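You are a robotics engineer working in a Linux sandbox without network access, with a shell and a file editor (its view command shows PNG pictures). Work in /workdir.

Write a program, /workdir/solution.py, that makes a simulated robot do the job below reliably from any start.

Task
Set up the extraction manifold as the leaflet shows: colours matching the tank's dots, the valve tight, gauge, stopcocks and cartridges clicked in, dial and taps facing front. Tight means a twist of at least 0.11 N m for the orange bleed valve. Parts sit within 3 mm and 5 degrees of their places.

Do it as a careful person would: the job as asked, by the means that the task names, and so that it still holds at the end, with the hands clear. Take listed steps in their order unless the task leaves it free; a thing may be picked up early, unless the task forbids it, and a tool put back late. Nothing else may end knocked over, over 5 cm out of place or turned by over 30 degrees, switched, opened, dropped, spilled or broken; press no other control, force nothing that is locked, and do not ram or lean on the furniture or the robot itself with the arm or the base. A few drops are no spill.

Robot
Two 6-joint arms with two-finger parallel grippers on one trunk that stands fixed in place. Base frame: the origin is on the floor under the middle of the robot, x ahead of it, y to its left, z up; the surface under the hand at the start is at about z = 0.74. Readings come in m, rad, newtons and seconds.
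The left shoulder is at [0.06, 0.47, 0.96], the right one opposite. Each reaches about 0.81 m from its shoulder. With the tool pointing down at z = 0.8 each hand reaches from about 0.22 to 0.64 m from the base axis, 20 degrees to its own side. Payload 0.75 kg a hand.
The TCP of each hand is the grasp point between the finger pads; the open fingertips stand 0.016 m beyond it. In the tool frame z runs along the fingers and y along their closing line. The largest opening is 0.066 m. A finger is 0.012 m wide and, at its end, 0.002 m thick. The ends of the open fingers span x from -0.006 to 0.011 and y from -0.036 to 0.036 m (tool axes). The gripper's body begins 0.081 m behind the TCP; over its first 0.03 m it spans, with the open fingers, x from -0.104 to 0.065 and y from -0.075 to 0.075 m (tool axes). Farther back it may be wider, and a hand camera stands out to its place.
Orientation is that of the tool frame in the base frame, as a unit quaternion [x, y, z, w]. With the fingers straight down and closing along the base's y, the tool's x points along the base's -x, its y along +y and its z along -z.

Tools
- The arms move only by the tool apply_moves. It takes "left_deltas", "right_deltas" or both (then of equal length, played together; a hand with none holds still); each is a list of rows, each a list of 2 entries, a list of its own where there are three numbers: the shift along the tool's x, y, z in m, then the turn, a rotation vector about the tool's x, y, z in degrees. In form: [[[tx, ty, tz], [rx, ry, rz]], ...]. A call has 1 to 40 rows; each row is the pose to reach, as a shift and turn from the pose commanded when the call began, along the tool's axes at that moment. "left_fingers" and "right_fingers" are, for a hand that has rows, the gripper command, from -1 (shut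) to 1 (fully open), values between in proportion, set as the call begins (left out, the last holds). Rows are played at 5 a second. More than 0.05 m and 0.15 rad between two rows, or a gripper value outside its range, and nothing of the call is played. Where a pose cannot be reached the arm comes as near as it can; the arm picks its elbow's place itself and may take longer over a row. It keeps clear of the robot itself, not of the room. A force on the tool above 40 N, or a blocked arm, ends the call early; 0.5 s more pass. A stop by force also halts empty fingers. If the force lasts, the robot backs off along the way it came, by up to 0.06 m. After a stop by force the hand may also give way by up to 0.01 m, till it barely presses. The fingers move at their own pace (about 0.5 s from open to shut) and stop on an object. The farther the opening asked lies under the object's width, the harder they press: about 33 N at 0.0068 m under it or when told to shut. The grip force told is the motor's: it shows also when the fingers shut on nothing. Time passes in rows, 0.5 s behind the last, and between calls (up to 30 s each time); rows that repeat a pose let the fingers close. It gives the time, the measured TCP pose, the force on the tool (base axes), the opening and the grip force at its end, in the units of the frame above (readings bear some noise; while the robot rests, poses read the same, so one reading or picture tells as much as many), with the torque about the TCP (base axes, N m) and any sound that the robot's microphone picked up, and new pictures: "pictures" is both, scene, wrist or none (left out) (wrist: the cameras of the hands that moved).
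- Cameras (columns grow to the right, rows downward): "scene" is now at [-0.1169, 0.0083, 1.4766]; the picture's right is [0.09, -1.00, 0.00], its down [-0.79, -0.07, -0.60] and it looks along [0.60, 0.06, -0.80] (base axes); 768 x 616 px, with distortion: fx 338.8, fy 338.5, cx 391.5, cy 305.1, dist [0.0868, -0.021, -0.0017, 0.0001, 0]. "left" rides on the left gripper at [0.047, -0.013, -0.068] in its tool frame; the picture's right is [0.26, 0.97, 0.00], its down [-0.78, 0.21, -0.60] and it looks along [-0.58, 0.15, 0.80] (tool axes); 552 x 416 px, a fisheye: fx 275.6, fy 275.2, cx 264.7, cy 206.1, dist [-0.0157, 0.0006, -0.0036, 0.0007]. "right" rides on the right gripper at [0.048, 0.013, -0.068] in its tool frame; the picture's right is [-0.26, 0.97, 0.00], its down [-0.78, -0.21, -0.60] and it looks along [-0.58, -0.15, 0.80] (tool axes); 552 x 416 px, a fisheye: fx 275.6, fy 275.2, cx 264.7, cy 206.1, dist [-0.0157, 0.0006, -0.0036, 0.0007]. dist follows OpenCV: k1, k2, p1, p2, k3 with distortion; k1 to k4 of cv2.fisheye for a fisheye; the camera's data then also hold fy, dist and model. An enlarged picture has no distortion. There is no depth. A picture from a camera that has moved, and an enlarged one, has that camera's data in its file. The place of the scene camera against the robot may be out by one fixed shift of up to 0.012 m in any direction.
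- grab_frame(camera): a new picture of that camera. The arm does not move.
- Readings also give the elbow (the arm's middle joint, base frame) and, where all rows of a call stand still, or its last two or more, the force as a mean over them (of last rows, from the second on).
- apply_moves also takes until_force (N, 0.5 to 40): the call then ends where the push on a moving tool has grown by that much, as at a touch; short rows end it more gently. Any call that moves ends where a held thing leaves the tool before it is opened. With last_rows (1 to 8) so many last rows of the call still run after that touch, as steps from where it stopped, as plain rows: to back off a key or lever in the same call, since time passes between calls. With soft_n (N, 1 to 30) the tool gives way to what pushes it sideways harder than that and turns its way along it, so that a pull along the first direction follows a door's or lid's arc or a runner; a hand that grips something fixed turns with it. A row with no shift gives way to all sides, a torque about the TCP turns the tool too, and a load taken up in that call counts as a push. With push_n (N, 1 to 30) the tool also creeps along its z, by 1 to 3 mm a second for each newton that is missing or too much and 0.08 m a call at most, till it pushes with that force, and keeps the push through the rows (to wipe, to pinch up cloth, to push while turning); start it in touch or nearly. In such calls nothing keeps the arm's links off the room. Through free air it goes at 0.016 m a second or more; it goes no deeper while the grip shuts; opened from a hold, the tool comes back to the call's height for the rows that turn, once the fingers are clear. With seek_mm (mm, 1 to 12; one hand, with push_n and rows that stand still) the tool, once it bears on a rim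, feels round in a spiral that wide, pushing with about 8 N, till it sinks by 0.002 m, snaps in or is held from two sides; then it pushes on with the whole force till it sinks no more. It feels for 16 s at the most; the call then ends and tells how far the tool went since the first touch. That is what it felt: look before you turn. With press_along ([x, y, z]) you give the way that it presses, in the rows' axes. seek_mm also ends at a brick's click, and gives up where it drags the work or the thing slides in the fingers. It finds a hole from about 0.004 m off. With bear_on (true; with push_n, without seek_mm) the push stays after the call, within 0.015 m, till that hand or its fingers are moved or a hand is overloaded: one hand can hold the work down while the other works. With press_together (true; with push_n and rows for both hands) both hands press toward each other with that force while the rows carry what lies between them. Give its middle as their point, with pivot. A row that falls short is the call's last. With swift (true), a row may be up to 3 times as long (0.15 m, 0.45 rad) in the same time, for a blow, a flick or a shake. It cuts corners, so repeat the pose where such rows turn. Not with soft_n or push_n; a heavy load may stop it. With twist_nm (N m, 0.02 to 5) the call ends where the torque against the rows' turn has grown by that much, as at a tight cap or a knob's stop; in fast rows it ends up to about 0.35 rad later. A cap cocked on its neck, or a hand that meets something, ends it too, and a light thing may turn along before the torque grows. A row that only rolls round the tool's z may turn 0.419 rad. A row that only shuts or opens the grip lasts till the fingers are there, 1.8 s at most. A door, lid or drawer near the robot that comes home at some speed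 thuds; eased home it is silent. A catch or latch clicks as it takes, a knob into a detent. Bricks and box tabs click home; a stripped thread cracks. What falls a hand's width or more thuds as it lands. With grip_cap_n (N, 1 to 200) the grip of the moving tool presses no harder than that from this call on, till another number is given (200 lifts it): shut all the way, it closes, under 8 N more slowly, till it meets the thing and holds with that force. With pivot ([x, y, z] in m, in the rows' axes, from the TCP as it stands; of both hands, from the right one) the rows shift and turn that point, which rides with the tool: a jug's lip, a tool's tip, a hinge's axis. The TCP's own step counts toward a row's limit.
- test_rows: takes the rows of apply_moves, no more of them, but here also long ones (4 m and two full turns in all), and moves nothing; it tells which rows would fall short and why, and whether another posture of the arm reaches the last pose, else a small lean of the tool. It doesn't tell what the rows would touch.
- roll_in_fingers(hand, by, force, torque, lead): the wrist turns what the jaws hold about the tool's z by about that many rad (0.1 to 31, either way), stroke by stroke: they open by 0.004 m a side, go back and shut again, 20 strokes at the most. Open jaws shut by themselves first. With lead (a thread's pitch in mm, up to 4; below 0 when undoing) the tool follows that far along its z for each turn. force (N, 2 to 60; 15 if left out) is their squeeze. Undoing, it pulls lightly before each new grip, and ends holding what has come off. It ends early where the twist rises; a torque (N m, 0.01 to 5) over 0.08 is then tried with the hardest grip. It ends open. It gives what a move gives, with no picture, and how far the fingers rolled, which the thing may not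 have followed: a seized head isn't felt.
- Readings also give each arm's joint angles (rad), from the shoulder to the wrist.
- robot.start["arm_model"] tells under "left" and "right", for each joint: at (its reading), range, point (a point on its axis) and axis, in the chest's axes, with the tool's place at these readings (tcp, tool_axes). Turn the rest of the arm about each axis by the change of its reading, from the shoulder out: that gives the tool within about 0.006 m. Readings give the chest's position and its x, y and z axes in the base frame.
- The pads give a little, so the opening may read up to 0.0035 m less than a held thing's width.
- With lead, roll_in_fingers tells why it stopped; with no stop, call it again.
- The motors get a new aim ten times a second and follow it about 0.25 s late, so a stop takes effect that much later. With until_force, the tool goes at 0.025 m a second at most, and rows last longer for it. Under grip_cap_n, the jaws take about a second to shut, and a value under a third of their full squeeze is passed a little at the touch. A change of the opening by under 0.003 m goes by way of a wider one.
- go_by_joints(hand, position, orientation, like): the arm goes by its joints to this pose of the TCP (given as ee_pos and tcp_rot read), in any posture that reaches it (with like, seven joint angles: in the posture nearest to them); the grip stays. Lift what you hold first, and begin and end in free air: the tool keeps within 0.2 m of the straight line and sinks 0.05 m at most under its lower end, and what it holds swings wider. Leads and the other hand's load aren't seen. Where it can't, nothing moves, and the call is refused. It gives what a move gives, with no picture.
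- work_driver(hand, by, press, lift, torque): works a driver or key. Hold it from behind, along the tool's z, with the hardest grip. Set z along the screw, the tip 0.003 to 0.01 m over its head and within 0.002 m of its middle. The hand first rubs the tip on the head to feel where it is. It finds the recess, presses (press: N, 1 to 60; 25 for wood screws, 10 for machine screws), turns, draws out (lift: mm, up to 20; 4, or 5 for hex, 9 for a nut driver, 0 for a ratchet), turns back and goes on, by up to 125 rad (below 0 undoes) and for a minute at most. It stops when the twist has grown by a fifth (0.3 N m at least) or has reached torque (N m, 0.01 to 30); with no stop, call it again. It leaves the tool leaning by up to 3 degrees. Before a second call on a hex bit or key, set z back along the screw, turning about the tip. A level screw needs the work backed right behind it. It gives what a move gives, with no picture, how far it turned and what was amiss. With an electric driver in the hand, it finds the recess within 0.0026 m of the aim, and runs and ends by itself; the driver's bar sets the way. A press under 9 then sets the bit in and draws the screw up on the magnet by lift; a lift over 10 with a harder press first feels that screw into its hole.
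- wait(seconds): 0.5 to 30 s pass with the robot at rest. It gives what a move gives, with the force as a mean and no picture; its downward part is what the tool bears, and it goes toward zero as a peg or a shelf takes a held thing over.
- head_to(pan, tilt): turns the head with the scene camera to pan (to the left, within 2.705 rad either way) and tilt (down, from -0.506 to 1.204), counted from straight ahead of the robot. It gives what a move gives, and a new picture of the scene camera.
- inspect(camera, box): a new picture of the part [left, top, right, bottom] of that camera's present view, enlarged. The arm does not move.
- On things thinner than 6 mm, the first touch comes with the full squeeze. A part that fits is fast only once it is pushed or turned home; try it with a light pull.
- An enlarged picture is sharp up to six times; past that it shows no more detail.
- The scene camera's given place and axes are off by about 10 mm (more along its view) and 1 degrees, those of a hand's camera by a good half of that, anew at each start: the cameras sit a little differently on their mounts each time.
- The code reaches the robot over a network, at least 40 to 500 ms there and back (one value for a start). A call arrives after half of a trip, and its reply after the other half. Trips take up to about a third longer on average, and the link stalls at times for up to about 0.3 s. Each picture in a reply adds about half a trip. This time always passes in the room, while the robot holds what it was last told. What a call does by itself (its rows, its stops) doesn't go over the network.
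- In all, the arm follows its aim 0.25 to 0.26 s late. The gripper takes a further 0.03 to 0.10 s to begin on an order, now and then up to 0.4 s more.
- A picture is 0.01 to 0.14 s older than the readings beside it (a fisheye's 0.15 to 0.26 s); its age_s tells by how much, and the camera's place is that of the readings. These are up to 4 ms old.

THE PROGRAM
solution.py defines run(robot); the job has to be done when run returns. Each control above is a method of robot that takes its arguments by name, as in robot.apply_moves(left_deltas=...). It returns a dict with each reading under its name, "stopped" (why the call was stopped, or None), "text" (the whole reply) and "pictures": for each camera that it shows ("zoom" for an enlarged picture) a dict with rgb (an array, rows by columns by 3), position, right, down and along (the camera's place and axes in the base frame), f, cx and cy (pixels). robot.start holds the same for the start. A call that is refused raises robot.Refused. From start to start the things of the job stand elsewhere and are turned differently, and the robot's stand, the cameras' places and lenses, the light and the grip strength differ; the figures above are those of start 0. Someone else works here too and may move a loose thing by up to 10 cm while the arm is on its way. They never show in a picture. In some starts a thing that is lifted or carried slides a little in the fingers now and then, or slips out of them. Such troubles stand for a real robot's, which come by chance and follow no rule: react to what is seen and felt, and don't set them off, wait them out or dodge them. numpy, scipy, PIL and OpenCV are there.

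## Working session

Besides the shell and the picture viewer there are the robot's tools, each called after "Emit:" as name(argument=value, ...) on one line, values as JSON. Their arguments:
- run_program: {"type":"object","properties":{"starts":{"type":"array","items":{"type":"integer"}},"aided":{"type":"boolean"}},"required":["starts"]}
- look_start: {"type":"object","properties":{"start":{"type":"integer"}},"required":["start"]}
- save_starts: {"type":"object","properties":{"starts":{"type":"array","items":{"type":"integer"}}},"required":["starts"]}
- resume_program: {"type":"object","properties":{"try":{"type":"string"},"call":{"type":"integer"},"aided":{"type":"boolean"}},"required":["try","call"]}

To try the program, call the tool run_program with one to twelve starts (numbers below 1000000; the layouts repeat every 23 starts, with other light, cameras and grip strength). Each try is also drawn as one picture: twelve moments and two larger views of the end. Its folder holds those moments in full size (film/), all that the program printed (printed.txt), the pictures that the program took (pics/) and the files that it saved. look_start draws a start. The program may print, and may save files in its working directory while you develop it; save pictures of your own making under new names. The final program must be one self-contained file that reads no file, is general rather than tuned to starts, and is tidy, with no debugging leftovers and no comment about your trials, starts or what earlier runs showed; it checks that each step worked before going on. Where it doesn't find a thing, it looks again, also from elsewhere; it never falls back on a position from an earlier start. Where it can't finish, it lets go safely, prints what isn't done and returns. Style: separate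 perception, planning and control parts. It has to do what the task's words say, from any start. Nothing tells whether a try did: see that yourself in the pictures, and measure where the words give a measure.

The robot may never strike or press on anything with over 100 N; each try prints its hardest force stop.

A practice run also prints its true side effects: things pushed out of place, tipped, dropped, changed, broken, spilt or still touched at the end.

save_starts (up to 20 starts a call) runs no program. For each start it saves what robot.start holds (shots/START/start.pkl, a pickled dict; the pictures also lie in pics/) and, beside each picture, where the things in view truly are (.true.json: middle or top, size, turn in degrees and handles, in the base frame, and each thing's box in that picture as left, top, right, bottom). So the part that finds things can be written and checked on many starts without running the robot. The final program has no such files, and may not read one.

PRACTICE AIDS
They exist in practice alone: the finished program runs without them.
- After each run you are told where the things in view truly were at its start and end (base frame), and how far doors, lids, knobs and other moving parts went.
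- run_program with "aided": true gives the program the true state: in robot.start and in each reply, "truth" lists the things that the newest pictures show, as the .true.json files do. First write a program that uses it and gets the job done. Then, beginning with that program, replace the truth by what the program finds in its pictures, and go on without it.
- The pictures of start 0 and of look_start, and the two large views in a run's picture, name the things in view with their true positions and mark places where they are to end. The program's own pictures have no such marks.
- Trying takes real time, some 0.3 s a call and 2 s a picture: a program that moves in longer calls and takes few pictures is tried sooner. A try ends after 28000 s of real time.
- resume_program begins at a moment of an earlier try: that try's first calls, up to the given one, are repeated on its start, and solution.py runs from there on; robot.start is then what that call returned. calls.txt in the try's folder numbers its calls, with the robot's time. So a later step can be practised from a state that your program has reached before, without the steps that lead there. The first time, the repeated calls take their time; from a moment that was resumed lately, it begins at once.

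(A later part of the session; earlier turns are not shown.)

```bash
cd /workdir; ls; ls runs | tail -20; wc -l dev/src/*.py; cat dev/lg; cat dev/x4.py
```

```text
dev
mosaics
pics
runs
shots
solution.py
start0
028_start31
028_start32
028_start33
028_start34
029_start1
029_start3
029_start6
030_start1
030_start3
030_start6
031_start3
032_start3
032_start5
032_start6
033_start0
033_start11
033_start2
033_start4
033_start5
033_start8
   181 dev/src/a_geom.py
   148 dev/src/b_solid.py
   218 dev/src/c_things.py
   418 dev/src/d_fit.py
    98 dev/src/d_search.py
    72 dev/src/e1_arm.py
    36 dev/src/e2_eyes.py
   167 dev/src/f_world.py
   165 dev/src/f_zfind.py
   296 dev/src/g_plan.py
   174 dev/src/h_hand.py
   426 dev/src/i_job.py
  2399 total
#!/bin/bash
# compact log: lg RUN [from-line]
for d in /workdir/runs/$1*; do echo "== $d"; tail -n +${2:-1} $d/log.txt | sed -e 's/\[ */[/g; s/  */ /g; s/apply_moves//; s/the commanded pose is now the measured one//; s/the [a-z]* tool went since the first touch/went/; s/stopped in row [0-9]* ([a-z]* hand): it sank and bears again, or is held from two sides/sank/' | grep -v '^ File\|^ *[~^]*$' | cut -c1-200; done
"""Development harness: logging, overlays, state dumps."""
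exec(open('/workdir/dev/lib.py').read())
import re,traceback
def log(*a):
    with open('log.txt','a') as f: print(*a,file=f)
class D: n=0; truth=None; shots=0; reply=None; job=None; t=0; fits=[]; views=False; t0=time.time(); known={}
def wrap_(cls,name):
    def deco(f):
        old=getattr(cls,name); setattr(cls,name,lambda *a,**k:f(old,*a,**k)); return f
    return deco
@wrap_(Link,'call')
def _(old,s,name,**kw):
    try: r=old(s,name,**kw)
    finally: D.n+=1
    D.reply=r; D.t=r.get('t',D.t)
    for h in SIDES:
        if h+'_ft_force' in r and norm(r[h+'_ft_force'])>33 and name!='inspect': log('   FORCE call',D.n,h,'%.0f'%norm(r[h+'_ft_force']),'elbow %.2f'%r[h+'_joint angles'][3])
    if r.get('truth'): D.truth=r['truth']; track(r['truth'])
    extra=[l for l in r['text'].split('\n') if re.search('heard|went since|stopped|short|amiss|rolled',l)]
    if extra: log('   call',D.n,name,extra)
    return r
def part_of(w,name):
    ws=name.split(); col={v:k for k,v in COLOURS.items()}.get(ws[0]); return w.parts.get((ws[-1],col))
def track(truth):
    for t in truth:
        p=part_of(D.job.world,t['name']) if D.job else None; o=D.known.get(t['name'])
        if o and p is not D.part and (norm(np.subtract(t['centre'],o['centre']))>4*MM or abs(t['tilt']-o['tilt'])>8) and not (p and p.seated and o.get('own')): log('   TRUTH call',D.n,t['name'],'moved',o['centre'],'->',t['centre'],'tilt',o['tilt'],t['tilt'])
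        D.known[t['name']]=dict(t,own=p is D.part)
D.part=None
def true_of(part):
    for t in D.truth or []:
        if part_of(D.job.world,t['name']) is part: return t
def err(part):
    t=true_of(part)
    if not t: return ''
    s='err %s tilt %s/%.0f'%(((part.middle()-t['centre'])/MM).round(1),t['tilt'],angle_between(part.world[:3,2],EZ)/DEG)
    if not part.kind.round and t['tilt']<20: s+=' yaw %.0f/%.1f'%(wrap((t['yaw']+90)*DEG)/DEG,math.atan2(part.world[1,0],part.world[0,0])/DEG)
    return s
@wrap_(Fit,'__init__')
def _(old,s,*a): old(s,*a); s.kept=False; D.fits.append(s)
@wrap_(Fit,'keep')
def _(old,s): old(s); s.kept=True
def sup(f,t,v):
    m=[e.matched[e.owner==e.targets.index(t)] for e in f.edges if e.view is v and t in e.targets]; m=np.concatenate(m) if m else np.zeros(0)
    return '%.0f/%d'%(100*m.sum()/max(len(m),1),len(m))
def save(s,f,name):
    for v,tg in f.sightings:
        cv2.imwrite('v%03d_%s.jpg'%(D.shots,name.replace(' ','_')),draw(v,tg,s.scenery(),f),[1,85])
        if D.views: pickle.dump(dict(truth=D.truth,scene=v.camera is s.camera,image=(v.image*255).round().clip(0,255).astype(np.uint8),f=v.f,centre=v.centre,cam=v.camera.world,things={t.name:t.world for t in s.things()},targets=[getattr(t,'name',None) for t in tg],body={h:[b.world for b in a.body] for h,a in s.arms.items()}),open('view%03d.pkl'%D.shots,'wb'))
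        D.shots+=1
@wrap_(World,'study')
def _(old,s,targets,cameras,*a,**k):
    D.fits=[]; t0=time.process_time(); before=targets[0].local.copy(); ok=old(s,targets,cameras,*a,**k)
    f=next((f for f in D.fits if f.kept),D.fits[0]); n=D.shots; save(s,f,targets[0].name); show=list(targets)+list(k.get('besides',[]))[:1]
    log('  v%d'%n,'ok' if ok else 'FAIL','%d/%d'%(D.fits.index(f)+1,len(D.fits)),'+'.join(c[0] for c in cameras),*[t.name.split()[-1]+' '+','.join(sup(f,t,v) for v,_ in f.sightings) for t in show],*['f%.0f'%(100*np.mean([f.support(t)[0] for t in s.arms[c].fingers])) for c in cameras if c!='scene'],'s%.1f'%f.surprise(),d6(step_between(before,targets[0].local)).round(1),err(targets[0]) if isinstance(targets[0],Part) else '',*(['alt']+['%.2f'%g.support(targets[0])[0] for g in D.fits] if len(D.fits)>1 else []))
    D.fits=[]; return ok
@wrap_(World,'study_fingers')
def _(old,s,side):
    D.fits=[]; a=s.arms[side]; b=a.camera.local.copy(); old(s,side); f=D.fits[0]; save(s,f,'fingers')
    log('  v%d fingers'%(D.shots-1),side,*['%.2f/%d'%f.support(t) for t in a.fingers],'s%.1f'%f.surprise(),d6(step_between(b,a.camera.local)).round(1))
@wrap_(Finder,'pin')
def _(old,s,thing,view,pixel):
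    D.fits=[]; ok=old(s,thing,view,pixel); w=s.world
    if D.fits and (view.camera is not w.camera or D.part or not ok):
        f=D.fits[-1]; save(w,f,'pin_'+thing.name); log('  v%d pin'%(D.shots-1),thing.name,ok,*['%.2f'%g.support(thing)[0] for g in D.fits],thing.middle().round(3),err(thing) if isinstance(thing,Part) else '')
    D.fits=[]; return ok
@wrap_(Finder,'survey')
def _(old,s):
    old(s); w=s.world; log('SURVEY call',D.n,'tank',w.tank.world[:3,3].round(3),'lost',[t.name for t in [w.tank,w.tray,w.mat,*w.parts.values()] if not t.found],'lying',[p.name for p in w.parts.values() if p.found and p.world[2,2]<.9])
@wrap_(Planner,'leg')
def _(old,s,part):
    t0=time.process_time(); l=old(s,part)
    if D.part is not part: return l
    if l is None: log('PLAN',part.name,'none'); return l
    R=l.grasp[:3,:3]; tl=lambda T:'%.0f@%.0f'%(angle_between(T[:3,2],-EZ)/DEG,math.atan2(T[1,1],T[0,1])/DEG-90)
    log('PLAN call',D.n,part.name,l.side,'final' if l.final else 'to %s tilt %.0f'%(l.target[:2,3].round(2),angle_between(l.target[:3,2],EZ)/DEG),'h %.0f'%(apply(l.grasp,FINGERTIP-EZ*Kind.DEPTH)[2]/MM),'lean %.0f'%(math.atan2(-R[2,0],-R[2,2])/DEG),'pick',tl(part.world@l.grasp),'put',tl(l.target@l.grasp),'gap %.1f'%((l.taking.opening-l.width)/2/MM) if l.taking else 'held','drop %.0f'%(l.drop/MM) if l.drop else '','%.1fs'%(time.process_time()-t0))
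    return l
_lower=Fitter.lower
def lower(hand,tool_at,*a):
    n=D.n; h=_lower(hand,tool_at,*a); log('  lower %.1f calls %d'%(h/MM,D.n-n),'off',((hand.arm.tool.world-tool_at(0))[:2,3]/MM).round(1)); return h
Fitter.lower=staticmethod(lower)
@wrap_(Fitter,'bring')
def _(old,s,part,leg):
    n=D.n; f=old(s,part,leg); a=s.hands[leg.side].arm
    log('  hover call',D.n,d6(step_between(f(0)@part.local,part.world)).round(1),'inhand',d6(step_between(inv(leg.grasp),part.local)).round(1),'w %.1f'%(a.width/MM),'calls',D.n-n); return f
@wrap_(Fitter,'tighten')
def _(old,s,v):
    tw=[]; f=Hand.follow
    def follow(h,path,*a,**k):
        r=f(h,path,*a,**k)
        if k.get('rest')==3: z=h.arm.tool.world[:3,2]; tw.append('%.0f'%(100*r[h.side+'_wrist_torque']@z/z[2] if 0 else 100*(r[h.side+'_wrist_torque']@z)/z[2])); D.arc=(h.side,len(path),angle_between(z,-EZ)/DEG)
        return r
    Hand.follow=follow; D.arc=None
    try: old(s,v)
    finally: Hand.follow=f; log('  tighten call',D.n,D.arc,' '.join(tw))
@wrap_(World,'accept')
def _(old,s,part):
    m=s.misfit(part); old(s,part); t=true_of(part); log('SEATED call',D.n,'t %.0f'%D.t,'real %.0f'%(time.time()-D.t0),part.name,'misfit %.1f %.1f %.1f %.1f'%(m[0]/MM,m[1]/MM,m[2]/DEG,m[3]/DEG),*([t['centre'],t['yaw'],t['tilt']] if t else []))
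@wrap_(Job,'install')
def _(old,s,part):
    dump(s,part.name.replace(' ','_')+'.pkl'); D.part=part; old(s,part); D.part=None
@wrap_(Job,'step')
def _(old,s,part):
    try: return old(s,part)
    except Mishap as m: log('MISHAP call',D.n,part.name,m,'|',' < '.join(f.name for f in traceback.extract_tb(m.__traceback__)[::-1] if f.name not in ('_','<lambda>'))[:80]); raise
@wrap_(Job,'recover')
def _(old,s,*a):
    try: return old(s,*a)
    except Mishap as m: log('MISHAP in recover',D.n,m,'|',' < '.join(f.name for f in traceback.extract_tb(m.__traceback__)[::-1] if f.name not in ('_','<lambda>'))[:80]); raise
def dump(job,name):
    link=job.scout.link; robot=link.robot; link.robot=None
    try: pickle.dump((job,D.n),open(name,'wb'))
    finally: link.robot=robot
    with open('dumps.txt','a') as f: print(name,D.n,file=f)
def load(robot,name):
    job,D.n=pickle.load(open(name,'rb')); job.scout.link.robot=robot; D.job=job; D.truth=robot.start.get('truth')
    w=job.world; kinds=make_kinds(); w.tank.shape,w.tray.shape,w.mat.shape=tank_shape(),tray_shape(),mat_shape()
    for (k,c),p in w.parts.items(): p.kind=kinds[k]; p.shape=p.kind.shape(c)
    job.scout.prepare=lambda:None
    return job
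def say(tag,h):
    r=D.reply; log(tag,'F',r.get(h+'_ft_force'),'w',r.get(h+'_gripper_width'),'g',r.get(h+'_grasp_force'),'tq',r.get(h+'_wrist_torque'))
def go(robot,name=None):
    j=D.job=load(robot,name) if name else Job(robot)
    if name: del j.scout.prepare; Scout.prepare=lambda s:None
    try: j.run()
    except Exception: log(traceback.format_exc())
    log('END call',D.n,'t %.0f'%D.t,'real %.0f'%(time.time()-D.t0),'cpu %.0f'%time.process_time(),'undone',[p.name for p in j.world.parts.values() if not p.seated])
```

```bash
cd /workdir; cat dev/src/i_job.py
```

```text
class Mover:
    """Takes the hands from place to place. While one works, the other waits at its side."""

    def __init__(self, link, planner):
        self.planner, self.world, self.parked = planner, planner.world, set()
        self.hands = {side: Hand(link, arm) for side, arm in self.world.arms.items()}

    def go(self, side, T, **options):
        hand = self.hands[side]
        if not hand.exact:
            hand.stroke(hand.arm.angles)
        path = self.planner.way(side, hand.angles_for(T))
        if path is None:
            raise Mishap('no free way was found')
        self.parked.discard(side)
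        hand.follow(path, **options)

    def park(self, *sides):
        for side in sides:
            if side not in self.parked:
                self.go(side, pose([0.27, 0.42 * SIDES[side], 1.03], leaning(0, 0.15)))
                self.parked.add(side)

    def travel(self, side, T, **options):
        self.park(*(other for other in SIDES if other != side))
        self.go(side, T, **options)

    def peer(self, side, point, distance, heading, lean):
        """Bring a hand's camera to look at a point, leaning more if need be. False where it cannot."""
        arm = self.world.arms[side]
        for more in (0, 0.15, 0.3, 0.45):
            R = leaning(heading, lean + more)
            T = pose(point - R @ (arm.camera.local[:3, 3] + unit([-0.12, 0, 1]) * distance), R)
            goal = arm.angles_for(T)
            if arm.chain.room(goal) > 0.08 and self.planner.gap(side, T) > 15 * MM and self.planner.way(side, goal):
                self.travel(side, T, rest=1)
                return True
        return False

    def get_clear(self, side):
        """From wherever a mishap left it, take a hand up and to its side."""
        hand, load = self.hands[side], self.world.load(side)
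        if load and hand.arm.width < 1.5 * MM:
            self.world.lose(load)
        if self.world.load(side):
            hand.shift(EZ * float(np.clip(self.world.tank.world[2, 3] + 0.15 - load.points()[:, 2].min(), 0, load.kind.rise)))
        else:
            hand.grip(min(hand.arm.width + 8 * MM, WIDEST), grip_cap_n=200)
            hand.shift(-hand.arm.tool.world[:3, 2] * 35 * MM)
        hand.shift(EZ * 40 * MM)
        self.park(side)


class Scout:
    """Gets to know the room and the robot's own errors, and seeks what is lost."""

    def __init__(self, link, mover):
        self.link, self.mover, self.world, self.finder = link, mover, mover.world, Finder(mover.world)

    def prepare(self):
        world, eyes = self.world, self.world.eyes
        self.mover.park(*SIDES)
        picture = self.link.call('head_to', pan=0.0, tilt=0.88)['pictures']['scene']
        world.put(world.camera, camera_pose(picture), spread((9, 9, 18), 0.7))
        eyes.balances['scene'] = eyes.zoom('scene', Finder.FIELD).balance([world.table])
        self.finder.chart_table()
        self.finder.survey()
        for side, hand in self.mover.hands.items():
            eyes.balances[side] = eyes.zoom(side, Finder.FIELD * [1, 0.25, 1] + EY * 0.3 * SIDES[side]).balance(world.scenery())
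            for opening in (16 * MM, WIDEST):
                hand.grip(opening)
                world.study_fingers(side)
        if not world.tank.found:
            self.search(world.tank)
        for side in SIDES:
            self.calibrate(side)
        self.mover.park(*SIDES)
        self.finder.chart_table()
        world.back.state, world.back.parent = world.back.world, None

    def calibrate(self, side):
        """Look at known things from several postures, so that the arm's offsets come out."""
        world, s = self.world, SIDES[side]
        near = [thing for thing in ([world.mat, *world.of_kind('rack'), *world.of_kind('lid')] if s > 0 else [world.tray]) if thing.found]
        near = min(near, key=lambda thing: norm(thing.middle() - world.arms[side].chain.shoulder), default=world.tank)
        for target, offset, distance, heading, lean in ((world.tank, (0, s * 0.05, 0.09), 0.25, -0.6, 0.6),
                                                        (world.tank, (0, s * 0.1, 0.09), 0.22, -1.3, 0.5),
                                                        (near, (0, 0, 0.06), 0.25, 0.2, 0.3)):
            if self.mover.peer(side, target.world[:3, 3] + offset, distance, s * heading, lean):
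                upright = [part for part in world.parts.values() if part.found and part is not target and part.world[2, 2] > 0.9]
                world.study([target], [side], besides=upright * (target is near), least=0.45)

    def search(self, thing):
        """Look for a lost thing with the hands' cameras: where it was last, then all over the table."""
        world = self.world
        spots = [np.array([x, y, TABLE_TOP + 0.03]) for x in (0.36, 0.5, 0.64) for y in (-0.42, -0.21, 0, 0.21, 0.42)]
        for spot in sorted(spots, key=lambda spot: norm(spot - thing.world[:3, 3])):
            side = 'left' if spot[1] > 0 else 'right'
            outward = spot - world.arms[side].chain.shoulder
            if self.mover.peer(side, spot, 0.32, math.atan2(outward[1], outward[0]), 0.1):
                self.finder.find_lost(side, spot + 0.13 * np.array([[-1, -1, 0], [-1, 1, 0], [1, -1, 0], [1, 1, 0]]))
            if thing.found:
                return
        raise Mishap('it is not found')


class Fitter:
    """What the hands do with a part. Each step raises a Mishap where it does not work."""

    HOVER, WATCH = 2.5 * MM, 14 * MM
    KNOB_OPENING, KNOB_GRIP, PITCH, TIGHT = 34 * MM, 15, 1 * MM, 0.11

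    def __init__(self, mover, finder):
        self.mover, self.world, self.planner, self.hands, self.finder = mover, mover.world, mover.planner, mover.hands, finder
        self.attempt = None

    def approach(self, part, leg):
        """Bring the hand over a part and look at it. False where it lies otherwise than was planned for."""
        world, hand, planned = self.world, self.hands[leg.side], part.world @ leg.grasp
        self.attempt = leg.side, planned
        watch = shifted(planned, leg.taking.back + EZ * 20 * MM)
        if hand.chain.room(hand.arm.angles_for(watch)) < 0.02:
            watch = shifted(planned, leg.taking.back)
        self.mover.travel(leg.side, watch, rest=1, **hand.fingers(leg.taking.opening))
        near = [thing for thing in (world.tank, world.tray) if thing.found and Obstacles([thing]).gaps(part.points()).min() < 15 * MM]
        cases = [{part: part.slid(0.3, 1)}, {part: part.slid(5, 10)}]
        trusted = part.sure or part.world[2, 2] > 0.9
        if not (trusted and world.study([part], [leg.side], cases=cases, besides=near, least=0.45 if part.sure or part.bulky else 0.55)):
            view = not part.bulky and world.eyes.zoom(leg.side, part.points(), 30 * MM)
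            if not (view and self.finder.pin(part, view, view.project(apply(part.world, part.shape.heart(part.paint))))):
                world.lose(part)
                raise Mishap('it is not seen where it was')
        first, part.sure = not part.sure, True
        step, cost = step_between(planned, part.world @ leg.grasp), leg.taking.cost
        leg.taking = self.planner.leaving(leg.side, part, part.world @ leg.grasp, part.world, leg.width)
        as_planned = norm(step[:3]) < 6 * MM and norm(step[3:]) < 0.12 and leg.taking and leg.taking.cost < cost + 1
        return as_planned and not (first and self.in_seat(part))

    def grasp(self, part, leg):
        hand = self.hands[leg.side]
        if abs(hand.arm.width - leg.taking.opening) > 2 * MM:
            hand.grip(leg.taking.opening)
        hand.arrive(part.world @ leg.grasp, leg.taking.back)
        hand.grip(0, grip_cap_n=200)
        if abs(hand.arm.width + PAD_GIVE - leg.width) > 2.5 * MM:
            part.sure = False
            raise Mishap('the fingers did not shut on it')
        self.world.belief.attach(part, hand.arm.tool)

    def take(self, part, leg):
        lift = part.kind.rise if self.world.misfit(part)[0] < 20 * MM else 0
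        self.grasp(part, leg)
        part.fast = False
        self.hands[leg.side].shift(EZ * max(lift, Planner.LIFT), rest=1)
        self.look_in_hand(part, [leg.side])

    def look_in_hand(self, part, cameras, carrier=None, mouth=None, slip=1.0):
        """See how the part sits in the fingers and, if one is given, where its carrier is."""
        targets = [part, carrier] if carrier else [part]
        cases = [{part: part.slipped(amount)} for amount in (slip, 4, 9)]
        if carrier:
            cases = [{**case, carrier: carrier.slid(0.3, 0.1)} for case in cases]
            cases.append({part: part.slipped(slip), carrier: carrier.slid(6, 2)})
        aim = part.points() if mouth is None else np.vstack([part.points(), mouth])
        part.sure = self.world.study(targets, cameras, aim, cases)
        if not part.sure:
            raise Mishap('it is not seen in the fingers, or its seat is not')

    def bring(self, part, leg):
        """Carry the part until it hovers exactly over its target. Gives the tool's pose for each height over that."""
        world, hand, kind = self.world, self.hands[leg.side], part.kind
        carrier = world.carrier(part)[0] if leg.final else None
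        local = inv(carrier.world) @ leg.target if carrier else None
        depth, rise = (kind.depth, kind.rise) if carrier else (0, 30 * MM)

        def target(height=0.0):
            return shifted(carrier.world @ local if carrier else leg.target, EZ * height)

        def tool_at(height):
            return target(height) @ inv(part.local)

        def look(slip):
            mouth = apply(target(), [[0, 0, depth], [0, 0, depth - 8 * MM]])
            self.look_in_hand(part, [leg.side, 'scene'] if carrier else [leg.side], carrier, mouth, slip)

        self.attempt = leg.side, tool_at(0)
        self.mover.travel(leg.side, tool_at(rise))
        if rise > depth + self.WATCH + 20 * MM:
            hand.follow(hand.line(tool_at(depth + self.WATCH + 10 * MM)))
        hand.arrive(tool_at(depth + self.WATCH), EZ * 10 * MM)
        look(1.0)
        leaving = self.planner.leaving(leg.side, part, tool_at(leg.drop), target(leg.drop), leg.width)
        if not leaving or leaving.cost > 6:
            raise Mishap('there is no room for the hand as it holds the part')
        for attempt in range(5):
            hand.arrive(tool_at(depth + self.HOVER), EZ * 10 * MM)
            if attempt == 0 and carrier:
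                look(0.2)
            if norm((inv(target()) @ part.world)[:2, 3] if carrier else (part.world - target())[:2, 3]) < 0.5 * MM:
                break
        return tool_at

    @staticmethod
    def lower(hand, tool_at, drop=0.0):
        """Let the part down until it bears lightly, or has only its drop to go. Gives how far short of that it stays."""
        def height():
            return hand.arm.tool.world[2, 3] - tool_at(drop)[2, 3]

        aim, step = height(), 8 * MM
        while aim > (0 if drop else -5 * MM) and height() - aim < (3.5 if aim >= 0 else 1.5) * MM:
            aim, step = max(aim - step, 0) if aim > 0 else aim - 1.7 * MM, 14 * MM
            hand.stroke(hand.angles_for(tool_at(drop + aim)), free=False)
        return height()

    def place(self, part, leg):
        hand = self.hands[leg.side]
        tool_at = self.bring(part, leg)
        if leg.final and part.kind.clicks:
            part.fast = 'snap' in hand.press(9, seek_mm=2.5)['text']
            if not part.fast:
                raise Mishap('it did not click')
        elif part.name == 'valve' and leg.final:
            if self.lower(hand, tool_at) > 7.5 * MM:
                hand.arrive(tool_at(part.kind.depth + self.HOVER), EZ * 10 * MM)
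                hand.press(8, seek_mm=2.5)
            if hand.arm.tool.world[2, 3] - tool_at(0)[2, 3] > 7.5 * MM:
                raise Mishap('it did not go down')
        elif self.lower(hand, tool_at, leg.drop) > 4 * MM:
            raise Mishap('it did not go down')
        self.let_go(part, leg)

    def let_go(self, part, leg):
        world, hand = self.world, self.hands[leg.side]
        carrier = world.carrier(part)[0]
        world.belief.attach(part, None)
        access = self.planner.leaving(leg.side, part, hand.arm.tool.world, part.world, leg.width)
        access = access or Access(leg.width + 6 * MM, EZ * Planner.BACK, 0)
        hand.grip(access.opening)
        if leg.drop:
            part.state = shifted(part.state, EZ * (leg.target - part.state)[2, 3])
        hand.shift(access.back, rest=1)
        cases = [{part: part.moved(part.world, shift, turn)} for shift, turn in ((1, 2), (4, 8))]
        if leg.final:
            cases = [{**case, carrier: carrier.slid(0.7, 0.3)} for case in cases]
        if not world.study([part], [leg.side, 'scene'], cases=cases, besides=[carrier] * leg.final):
            world.lose(part)
            raise Mishap('it did not stay where it was put')

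    def in_seat(self, part):
        """Whether the part is in its seat, though it may be turned there, or not be home."""
        aside, above, tilt, _ = self.world.misfit(part)
        slack = 2 if part.fast else 1
        return aside < slack * 2.2 * MM and abs(above) < (7 if part.name == 'valve' else slack * 2.5) * MM and tilt < slack * 4.5 * DEG

    def straighten(self, part, leg):
        """Turn a part in its seat until it faces the front."""
        hand = self.hands[leg.side]
        self.grasp(part, leg)
        for _ in range(2):
            about = pose(part.world[:3, 3])
            hand.stroke(hand.angles_for(about @ pose(rotation=rot_z(-self.world.misfit(part)[3])) @ inv(about) @ hand.arm.tool.world))
        self.let_go(part, leg)

    def tighten(self, valve):
        """Turn the valve down stroke by stroke. The grip is light, so that it slips soon after the valve is tight."""
        world = self.world
        side, arc = self.planner.swing(valve, self.KNOB_OPENING)
        if side is None or len(arc) < 6:
            raise Mishap('there is no room to turn it')
        hand, stroke = self.hands[side], (len(arc) - 2) * 5 / 360
        self.attempt = None

        def look():
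            cases = [{world.tank: world.tank.slid(shift, shift / 3), valve: valve.moved(valve.world, (0.3, 0.3, 2), 1)} for shift in (1, 6)]
            if not world.study([valve, world.tank], [side, 'scene'], valve.points(), cases):
                world.lose(valve)
                raise Mishap('it is not seen in its port')
            return world.misfit(valve)[1]

        def sweep():
            reply = hand.follow(hand.angles_for(origin @ arc[1::2]), rest=3)
            along = hand.arm.tool.world[:3, 2]
            return reply[f'{side}_wrist_torque'] @ along / along[2]

        world.belief.attach(valve, world.tank)
        self.mover.travel(side, shifted(pose(valve.world[:3, 3]) @ arc[0], EZ * 30 * MM), rest=1, **hand.fingers(self.KNOB_OPENING))
        left = float(np.clip(look(), 0, 4.5 * MM))
        origin = pose(world.seat(valve)[:3, 3] + EZ * (left - MM))
        hand.arrive(origin @ arc[0], EZ * 30 * MM)
        twists = []
        while len(twists) < (left / self.PITCH + 2.5) / stroke + 3 and not valve.fast:
            hand.grip(0, grip_cap_n=self.KNOB_GRIP)
            if abs(hand.arm.width + PAD_GIVE - valve.kind.widths[0]) > 3 * MM:
                raise Mishap('the fingers did not shut on it')
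            twists.append(sweep())
            hand.grip(self.KNOB_OPENING, grip_cap_n=200)
            valve.fast = len(twists) > 2 and min(twists[-3:]) > self.TIGHT + 0.03 and np.mean(twists[-3:]) > self.TIGHT + 0.08
            origin[2, 3] = max(origin[2, 3] - stroke * self.PITCH, world.seat(valve)[2, 3] - MM)
            hand.follow(hand.angles_for(origin @ arc[-3:1:-2]))
            hand.stroke(hand.angles_for(origin @ arc[0]))
        hand.shift(EZ * 30 * MM, rest=1)
        valve.fast = look() < 1.5 * MM and valve.fast
        if not valve.fast:
            raise Mishap('it did not get tight')

    def put_away(self, part):
        """Set a held part down gently on the free table, and leave it there."""
        side, T = self.world.holder(part), self.planner.aside(part)
        hand = self.hands[side]
        if T is not None:
            self.mover.travel(side, T)
        hand.press(2)
        self.world.lose(part)
        self.mover.get_clear(side)


# ======================================================================================
# The job
# ======================================================================================


class Job:
    """Fits the parts in the leaflet's order. Each step is chosen by the part's state, so that a mishap is made good."""

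    ORDER = ('valve', 'gauge', 'rack', 'tube', 'lid', 'stopcock', 'cartridge')
    MISHAPS, STEPS = 5, 30

    def __init__(self, robot):
        link = Link(robot)
        self.world = World(link)
        self.planner = Planner(self.world)
        self.mover = Mover(link, self.planner)
        self.scout = Scout(link, self.mover)
        self.fitter = Fitter(self.mover, self.scout.finder)

    def step(self, part):
        world, fitter = self.world, self.fitter
        if not part.found:
            return self.scout.search(part)
        held = world.holder(part)
        there = not held and part.sure and fitter.in_seat(part)
        if there and part.name == 'valve' and not part.fast:
            return fitter.tighten(part)
        home = there and (part.fast or not part.kind.clicks)
        if home and abs(world.misfit(part)[3]) < 3 * DEG:
            return world.accept(part)
        leg = self.planner.leg(part)
        if leg is None:
            raise Mishap('no way to grasp and place it was found')
        if held:
            fitter.place(part, leg)
        elif fitter.approach(part, leg):
            if home and part.fast:
                fitter.straighten(part, leg)
            else:
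                fitter.take(part, leg)
                fitter.place(part, leg)
        return None

    def recover(self, part, again):
        """After a mishap: clear the view, and find out where everything is. Again tells that it was not the first."""
        world = self.world
        if self.fitter.attempt:
            part.shunned.append(self.fitter.attempt)
        self.fitter.attempt = None
        was_near = world.misfit(part)[0] < 20 * MM
        for side in SIDES:
            if side not in self.mover.parked:
                self.mover.get_clear(side)
        if world.holder(part) and again and not part.sure:
            self.fitter.put_away(part)
        if was_near and not part.found:
            self.scout.finder.try_seat(part)
        self.scout.finder.review()

    def install(self, part):
        mishaps, upset = 0, False
        for _ in range(self.STEPS):
            try:
                if upset:
                    self.recover(part, mishaps > 1)
                    upset = False
                if mishaps < self.MISHAPS:
                    self.step(part)
            except Mishap as mishap:
                print(f'{part.name}: {mishap}')
                mishaps, upset = mishaps + 1, True
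            if part.seated or mishaps >= self.MISHAPS + 3 * upset:
                break
        if not part.seated:
            self.withdraw()

    def withdraw(self):
        """Put down what is held, and take the hands to their sides."""
        for side, _ in itertools.product(SIDES, range(5)):
            try:
                if self.world.load(side):
                    self.fitter.put_away(self.world.load(side))
                self.mover.park(side)
            except Mishap as mishap:
                print(f'{side} hand: {mishap}')

    def work(self):
        self.scout.prepare()
        for name in self.ORDER:
            parts = self.planner.order(self.world.of_kind(name))
            for part in parts + parts:
                if not part.seated:
                    self.install(part)
            if not all(part.seated for part in parts):
                return

    def run(self):
        try:
            self.work()
        except (Mishap, np.linalg.LinAlgError) as mishap:
            print(f'Stopped: {mishap}')
        self.withdraw()
        undone = [part.name for part in self.world.parts.values() if not part.seated]
        print('Not done: ' + ', '.join(undone) if undone else 'The manifold is set up.')


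def run(robot):
    Job(robot).run()
```

```bash
cd /workdir; cat dev/src/f_world.py dev/src/f_zfind.py
```

```text
class Thing(Frame):
    """A thing in the room. It is sought by its main paint, in each of its attitudes."""

    def __init__(self, name, shape, paint=None, attitudes=()):
        super().__init__(shape=shape)
        self.name, self.paint, self.attitudes, self.found = name, paint, attitudes, paint is None
        self.bulky = shape.reach > 0.1

    def points(self):
        return apply(self.world, self.shape.hull)

    def middle(self):
        return apply(self.world, self.shape.middle)

    def moved(self, place, shift, turn):
        """The covariance of the thing's pose if it moved by about so many mm and degrees in the axes of a place."""
        A = carry(place, self.world)
        return A @ spread(shift, turn) @ A.T

    def slid(self, shift, turn):
        """The same, if it slid on what it stands on."""
        return self.moved(pose(self.middle()), (shift, shift, 0.1 + 0.02 * shift), (0.05, 0.05, turn))


class Part(Thing):
    """A thing that has a seat. It is fast once it has clicked or is tight, and sure once its attitude is beyond doubt."""

    def __init__(self, kind, colour=None):
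        name = f'{COLOURS[colour]} {kind.name}' if colour else kind.name
        attitudes = [rot_z(yaw) @ rest for rest in kind.rests
                     for yaw in (Kind.HEADINGS[:1] if kind.round and abs(rest[2, 2]) > 0.9 else Kind.HEADINGS) * DEG]
        super().__init__(name, kind.shape(colour), colour or kind.paint, attitudes)
        self.kind, self.colour = kind, colour
        self.seated = self.fast = self.sure = False
        self.shunned = []

    def slipped(self, amount):
        """The covariance of the held part's pose if it slipped between the fingertips by about so many mm."""
        pinch = self.parent.world @ pose(FINGERTIP - EZ * Kind.DEPTH)
        return self.moved(pinch, amount * np.array([1, 0.4, 1]), amount * np.array([1.5, 3, 1.5]))


class World:
    """All that is believed of the room, and the looks that improve it."""

    def __init__(self, link):
        start = link.robot.start
        self.belief = Belief()
        self.arms = {side: Arm(side, start, self.belief) for side in SIDES}
        link.arms = list(self.arms.values())
        self.camera = Frame()
        self.eyes = Eyes(link, {'scene': self.camera, **{side: arm.camera for side, arm in self.arms.items()}})
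        self.table = Thing('table', slab_shape((-550, 550), (-900, 900), (-40, 0), TABLE))
        self.table.state = pose((0.55, 0, TABLE_TOP))
        self.stand = Thing('stand', slab_shape((-300, 185), (-700, 700), (700, 840), ROBOT))
        self.back = Thing('leaflet and tub', slab_shape((205, 400), (-480, 330), (0, 300), GLASS), GLASS)
        facing = [rot_z(yaw * DEG) for yaw in range(-40, 41, 10)]
        self.tank = Thing('tank', tank_shape(), WHITE, facing)
        self.tray = Thing('tray', tray_shape(), GREY, facing)
        self.mat = Thing('mat', mat_shape(), GREY, facing)
        self.back.parent = self.tank
        self.parts = {}
        for kind in make_kinds().values():
            for colour in COLOURS if kind.name in ('tube', 'stopcock', 'cartridge') else [None]:
                self.parts[kind.name, colour] = Part(kind, colour)

    def things(self, besides=None):
        fixed = [self.table, self.stand, self.back, self.tank, self.tray, self.mat]
        return [thing for thing in fixed + list(self.parts.values()) if thing.found and thing is not besides]

    def scenery(self):
        return self.things() + [piece for arm in self.arms.values() for piece in arm.body]

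    def of_kind(self, name):
        return [part for part in self.parts.values() if part.kind.name == name]

    def load(self, side):
        return next((part for part in self.parts.values() if part.parent is self.arms[side].tool), None)

    def holder(self, part):
        return next((side for side, arm in self.arms.items() if part.parent is arm.tool), None)

    def inland(self, points):
        """How far points are from the edge of the table; below zero beyond it."""
        return (self.table.shape.high - np.abs(apply(inv(self.table.world), points)))[..., :2].min(-1)

    def put(self, thing, place, cov):
        """Forget what was known of the thing's pose, and believe this."""
        thing.state, thing.parent, thing.found = place.copy(), None, True
        self.belief.doubt(thing, cov, keep=0)

    def lose(self, part):
        self.put(part, part.world, spread(100, 60))
        part.found = part.seated = part.sure = False

    def carrier(self, part):
        """What a part sits on in the end, and its pose there."""
        y, rack = SEATS.get(part.colour, 0), self.parts['rack', None]
        carrier, y, z = {
            'valve': (self.tank, PORT_Y, PORT_TOP - 11),
            'gauge': (self.tank, -PORT_Y, PORT_TOP - 11),
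            'rack': (self.tank, 0, TANK_FLOOR),
            'tube': (rack, y * np.sign(rack.world[1, 1]), RACK_FLOOR),
            'lid': (self.tank, 0, RIM - LID_SKIRT),
            'stopcock': (self.parts['lid', None], y, LID_PORT - 6.4),
            'cartridge': (self.parts.get(('stopcock', part.colour)), 0, STOPCOCK_TOP - 9)}[part.kind.name]
        return carrier, pose((0, y * MM, z * MM))

    def seat(self, part):
        carrier, local = self.carrier(part)
        return carrier.world @ local

    def misfit(self, part):
        """How far a part is off its seat: sideways, upward, in tilt and in turn."""
        D = inv(self.seat(part)) @ part.world
        turn = 0.0 if part.kind.round else min(wrap(math.atan2(D[1, 0], D[0, 0]) - part.kind.yaws), key=abs)
        return norm(apply(D, EZ * part.kind.depth / 2)[:2]), D[2, 3], angle_between(D[:3, 2], EZ), turn

    def accept(self, part):
        """The part is seated: it is where its seat lets it be, and rides on its carrier from now on."""
        carrier, turn = self.carrier(part)[0], inv(self.seat(part)) @ part.world
        wanted = self.seat(part) @ pose(rotation=rot_z(math.atan2(turn[1, 0], turn[0, 0])))
        play = {'rack': (3, 0.1), 'tube': (1, 1.5), 'lid': (0.8, 0.1)}.get(part.kind.name, (0.3, 0.7))
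        self.belief.observe(part, carrier, part.world, wanted, spread((play[0], play[0], 0.4), (play[1], play[1], 30)))
        self.belief.attach(part, carrier)
        part.seated = True

    def study(self, targets, cameras, aim=None, cases=({},), besides=(), least=0.4):
        """Look at the targets, and at some things besides, and correct what is believed. False where they are not seen.

        Each case tells, as a covariance for each, how things may have moved unseen. The first cases are the likelier.
        """
        belief, sightings = self.belief, []
        aim = np.vstack([thing.points() for thing in targets]) if aim is None else aim
        for name in cameras:
            unsure = belief.between(targets[0], self.eyes.cameras[name], pose(aim.mean(0)))
            first, last = (math.sqrt((unsure + case.get(targets[0], 0)).diagonal()[:3].max()) for case in (cases[0], cases[-1]))
            view = self.eyes.zoom(name, aim, max(8 * MM + 2 * first, last))
            if view:
                sightings.append((view, [*targets, *besides, *(self.arms[name].fingers if name in self.arms else [])]))
        known, best = belief.cov, (least, None, None)
        for k, case in enumerate(cases):
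            belief.cov = known.copy()
            for thing, cov in case.items():
                belief.doubt(thing, cov)
            fit = Fit(belief, sightings, self.scenery()).hunt().run()
            first, *rest = (fit.support(thing) for thing in targets)
            worth = min([first[0]] + [1.5 * share for share, count in rest if count >= 12])
            worth -= 0.05 * k + 0.1 * max(fit.surprise() - 6, 0)
            fit.undo()
            if worth > best[0]:
                best = worth, fit, belief.cov
            if best[0] > 0.7:
                break
        belief.cov = best[2] if best[1] else known
        if best[1]:
            best[1].keep()
        return best[1] is not None

    def study_fingers(self, side):
        """Learn how the hand's camera sits from where it sees the fingers."""
        arm = self.arms[side]
        aim = np.vstack([apply(finger.world, finger.shape.corners[0]) for finger in arm.fingers])
        fit = Fit(self.belief, [(self.eyes.zoom(side, aim, 12 * MM), arm.fingers)], arm.fingers).hunt(3000).run((20, 14, 9, 5, 4))
        fit.keep() if min(fit.support(finger)[0] for finger in arm.fingers) > 0.6 else fit.undo()


class Finder:
    """Looks for things whose places are not known."""

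    FIELD = np.array([(x, y, TABLE_TOP + z) for x in (0.22, 0.78) for y in (-0.75, 0.75) for z in (0, 0.1)])

    def __init__(self, world):
        self.world = world

    def allowed(self, points):
        """Where a thing may be: over the table, and short of the leaflet and the tub."""
        inside = (self.world.inland(points) > 10 * MM) & (points[..., 0] < 0.85)
        if self.world.tank.found:
            own = apply(inv(self.world.tank.world), points)[..., :2]
            inside &= ~((own > self.world.back.shape.low[:2]) & (own[..., 1:] < self.world.back.shape.high[1])).all(-1)
        return inside

    def floor(self, thing, points):
        """The height of what the thing would rest on at each point."""
        world, heights = self.world, np.full(len(points), TABLE_TOP)
        if thing in (world.tank, world.tray, world.mat):
            return heights + (BOARD + thing.shape.low[2]) * (thing is not world.tank)
        for other in world.things(thing):
            if other in (world.tray, world.mat) or (other.bulky and other.attitudes and not thing.bulky):
                heights = np.maximum(heights, other.world[2, 3] + other.shape.deck(apply(inv(other.world), points)))
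        return heights

    def settle(self, thing, place, eye):
        """The place, moved along the line of sight until the thing rests."""
        middle, lowest = apply(place, thing.shape.middle), apply(place, thing.shape.hull)[:, 2].min()
        levels = TABLE_TOP + np.arange(0.14, -0.001, -0.002)
        shifts = np.outer((levels - lowest) / (middle - eye)[2], middle - eye)
        feet = apply(place, thing.shape.hull[:8]) if thing.bulky else middle[None]
        floors = self.floor(thing, (shifts[:, None] + feet).reshape(-1, 3)).reshape(len(levels), -1).mean(1)
        level = floors[np.argmax(np.abs(floors - levels) < 1.01 * MM)] if not thing.bulky else floors[-3]
        return shifted(place, (middle - eye) * (level - lowest) / (middle - eye)[2])

    def odds(self, thing, place):
        """A part likelier stands than lies, and likeliest in a holder."""
        tray = self.world.tray
        if place[2, 2] < 0.9:
            return 1.0 if place[2, 2] > -0.9 else 0.8
        held = tray.found and np.linalg.norm(apply(tray.world, tray.shape.base) - place[:3, 3], axis=1).min() < 4 * MM
        return 1.4 if held else 1.1

    def guesses(self, chart, thing, pixel, slide, every):
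        """The thing's likeliest places round a pixel, the best first, each after how much it explains."""
        heart, eye, found = thing.shape.heart(thing.paint), chart.view.camera.world[:3, 3], []
        for R in thing.attitudes[::every]:
            height = TABLE_TOP + BOARD + R[2] @ heart - (thing.shape.hull @ R[2]).min()
            place = pose(chart.view.at_height(pixel, height) - R @ heart, R)
            found.append(chart.rate(thing, place, slide * thing.shape.reach))
        found.sort(key=lambda guess: -guess[0] * self.odds(thing, guess[2]))
        step = 1.9 / chart.span(1, found[0][2][:3, 3])
        found = [chart.rate(thing, self.settle(thing, place, eye), step) for _, _, place in found[:12 // every]]
        return sorted(found, key=lambda guess: -guess[0] * self.odds(thing, guess[2]))

    def suppose(self, thing, place, camera):
        """Believe that the thing rests about here, as the camera saw it."""
        world = self.world
        world.put(thing, place, spread(1000, 60))
        middle = thing.middle()
        ray = pose(middle, frame_along(middle - camera.world[:3, 3]))
        across = 5 if thing.bulky else 1.5
        world.belief.observe(thing, camera, ray, ray, spread((across, across, 1000), 60))
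        if not isinstance(thing, Part):
            doubt = spread((1000, 1000, 0.3), (0.1, 0.1, 4))
        elif thing.bulky:
            doubt = spread((1000, 1000, 4), (4, 4, 5))
        elif abs(place[2, 2]) > 0.9:
            doubt = spread((1000, 1000, 1), (1.5, 1.5, 10))
        else:
            doubt = spread((1000, 1000, 2), (12, 5, 8))
        level = pose(middle, frame_along(EZ, place[:3, 2]))
        world.belief.observe(thing, None, level, level, doubt)

    def pin(self, thing, view, pixel):
        """Fit the likeliest places in a near view, and believe the best if it is good enough."""
        world = self.world
        others = [other for other in world.scenery() if other is not thing]
        grain = thing.shape.reach / (40 if thing.bulky else 25) * view.f / norm(view.at_height(pixel, TABLE_TOP) - view.camera.world[:3, 3])
        chart, tried, best = Chart(view, others, max(grain, 2)), [], (0, None)
        for gain, share, place in self.guesses(chart, thing, pixel, 0.2 if thing.bulky else 0.6, 1):
            if len(tried) == 4 or 2.5 * gain < best[0] or share < 0.03:
                break
            if all(norm(step_between(place, other) / [0.02, 0.02, 0.02, 0.45, 0.45, 0.45]) > 1 for other in tried):
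                tried.append(place)
                self.suppose(thing, place, view.camera)
                fit = Fit(world.belief, [(view, [thing])], others + [thing]).hunt(500).run()
                seen, odds, support = inv(view.camera.world) @ thing.world, self.odds(thing, thing.world), fit.support(thing)[0]
                fit.undo()
                gain, share, _ = chart.rate(thing, view.camera.world @ seen)
                worth = gain * (0.5 + support) * odds
                if share > 0.1 and support > 0.45 and share + support > 0.8 and worth > best[0]:
                    best = worth, place
        thing.found = best[1] is not None
        if thing.found:
            self.suppose(thing, best[1], view.camera)
            Fit(world.belief, [(view, [thing])], others + [thing]).hunt(500).run().keep()
        return thing.found

    def find(self, thing, camera, wide):
        """Look for a thing in a wide view, then closely where it seems to be."""
        world = self.world
        thing.found = False
        chart = Chart(wide, world.scenery(), 3 if thing.bulky else 1.5)
        every = max(1, len(thing.attitudes) // 24)
        found = [self.guesses(chart, thing, pixel, 0.8, every)[0] for pixel in chart.spots(thing, self.allowed)]
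        tried = []
        for _, share, place in sorted(found, key=lambda guess: -guess[0] * guess[1] ** 2):
            heart = apply(place, thing.shape.heart(thing.paint))
            new = all(norm(heart - other) > 0.5 * thing.shape.reach for other in tried)
            if new and len(tried) < 4 and share > 0.05 and self.allowed(heart):
                tried.append(heart)
                view = world.eyes.zoom(camera, apply(place, thing.shape.hull), 30 * MM)
                if view and self.pin(thing, view, view.project(heart)):
                    return True
        return False

    def chart_table(self):
        world = self.world
        world.table.state, (x, y) = Chart(world.eyes.zoom('scene', self.FIELD), [], 3).table()
        world.table.shape = slab_shape((-x, x), (-y, y), (-40, 0), TABLE)

    def find_lost(self, camera, area):
        """Look over an area for all that is not found, the larger before the smaller."""
        world = self.world
        things = [world.tank, *world.of_kind('lid'), *world.of_kind('rack'), world.tray, world.mat]
        things += [part for name in ('valve', 'cartridge', 'stopcock', 'tube', 'gauge') for part in world.of_kind(name)]
        lost = [thing for thing in things if not thing.found]
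        wide = lost and world.eyes.zoom(camera, area)
        for thing in lost if wide else []:
            self.find(thing, camera, wide)

    def survey(self):
        """Find things from the scene camera: the tank first, then what is round it."""
        world = self.world
        if not world.tank.found:
            world.back.found = self.find(world.tank, 'scene', world.eyes.zoom('scene', self.FIELD))
        if world.tank.found:
            self.find_lost('scene', world.tank.world[:3, 3] + [[-0.22, -0.56, 0], [-0.22, 0.56, 0], [0.25, 0, 0.08]])
        self.find_lost('scene', self.FIELD)

    def review(self):
        """Check from the scene camera that the loose things are where they are believed to be; if not, seek them."""
        world = self.world
        for thing in (world.tank, world.tray, world.mat):
            riders = [part for part in world.parts.values() if part.seated and part.rides_on(thing)]
            cases = [{thing: thing.slid(shift, shift / 3)} for shift in (0.5, 8, 45)]
            thing.found = thing.found and world.study([thing], ['scene'], cases=cases, besides=riders, least=0.35)
        for part in world.parts.values():
            if part.found and not part.seated and not world.holder(part):
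                if not world.study([part], ['scene'], cases=[{part: part.slid(0.3, 1)}], least=0.35):
                    world.lose(part)
        self.survey()

    def try_seat(self, part):
        """Whether a lost part is seen in its seat."""
        world = self.world
        world.put(part, world.seat(part), spread(1000, 60))
        world.belief.observe(part, world.carrier(part)[0], part.world, part.world, spread((1, 1, 3), (2, 2, 15)))
        if not world.study([part], ['scene'], least=0.55):
            world.lose(part)
        return part.found
```

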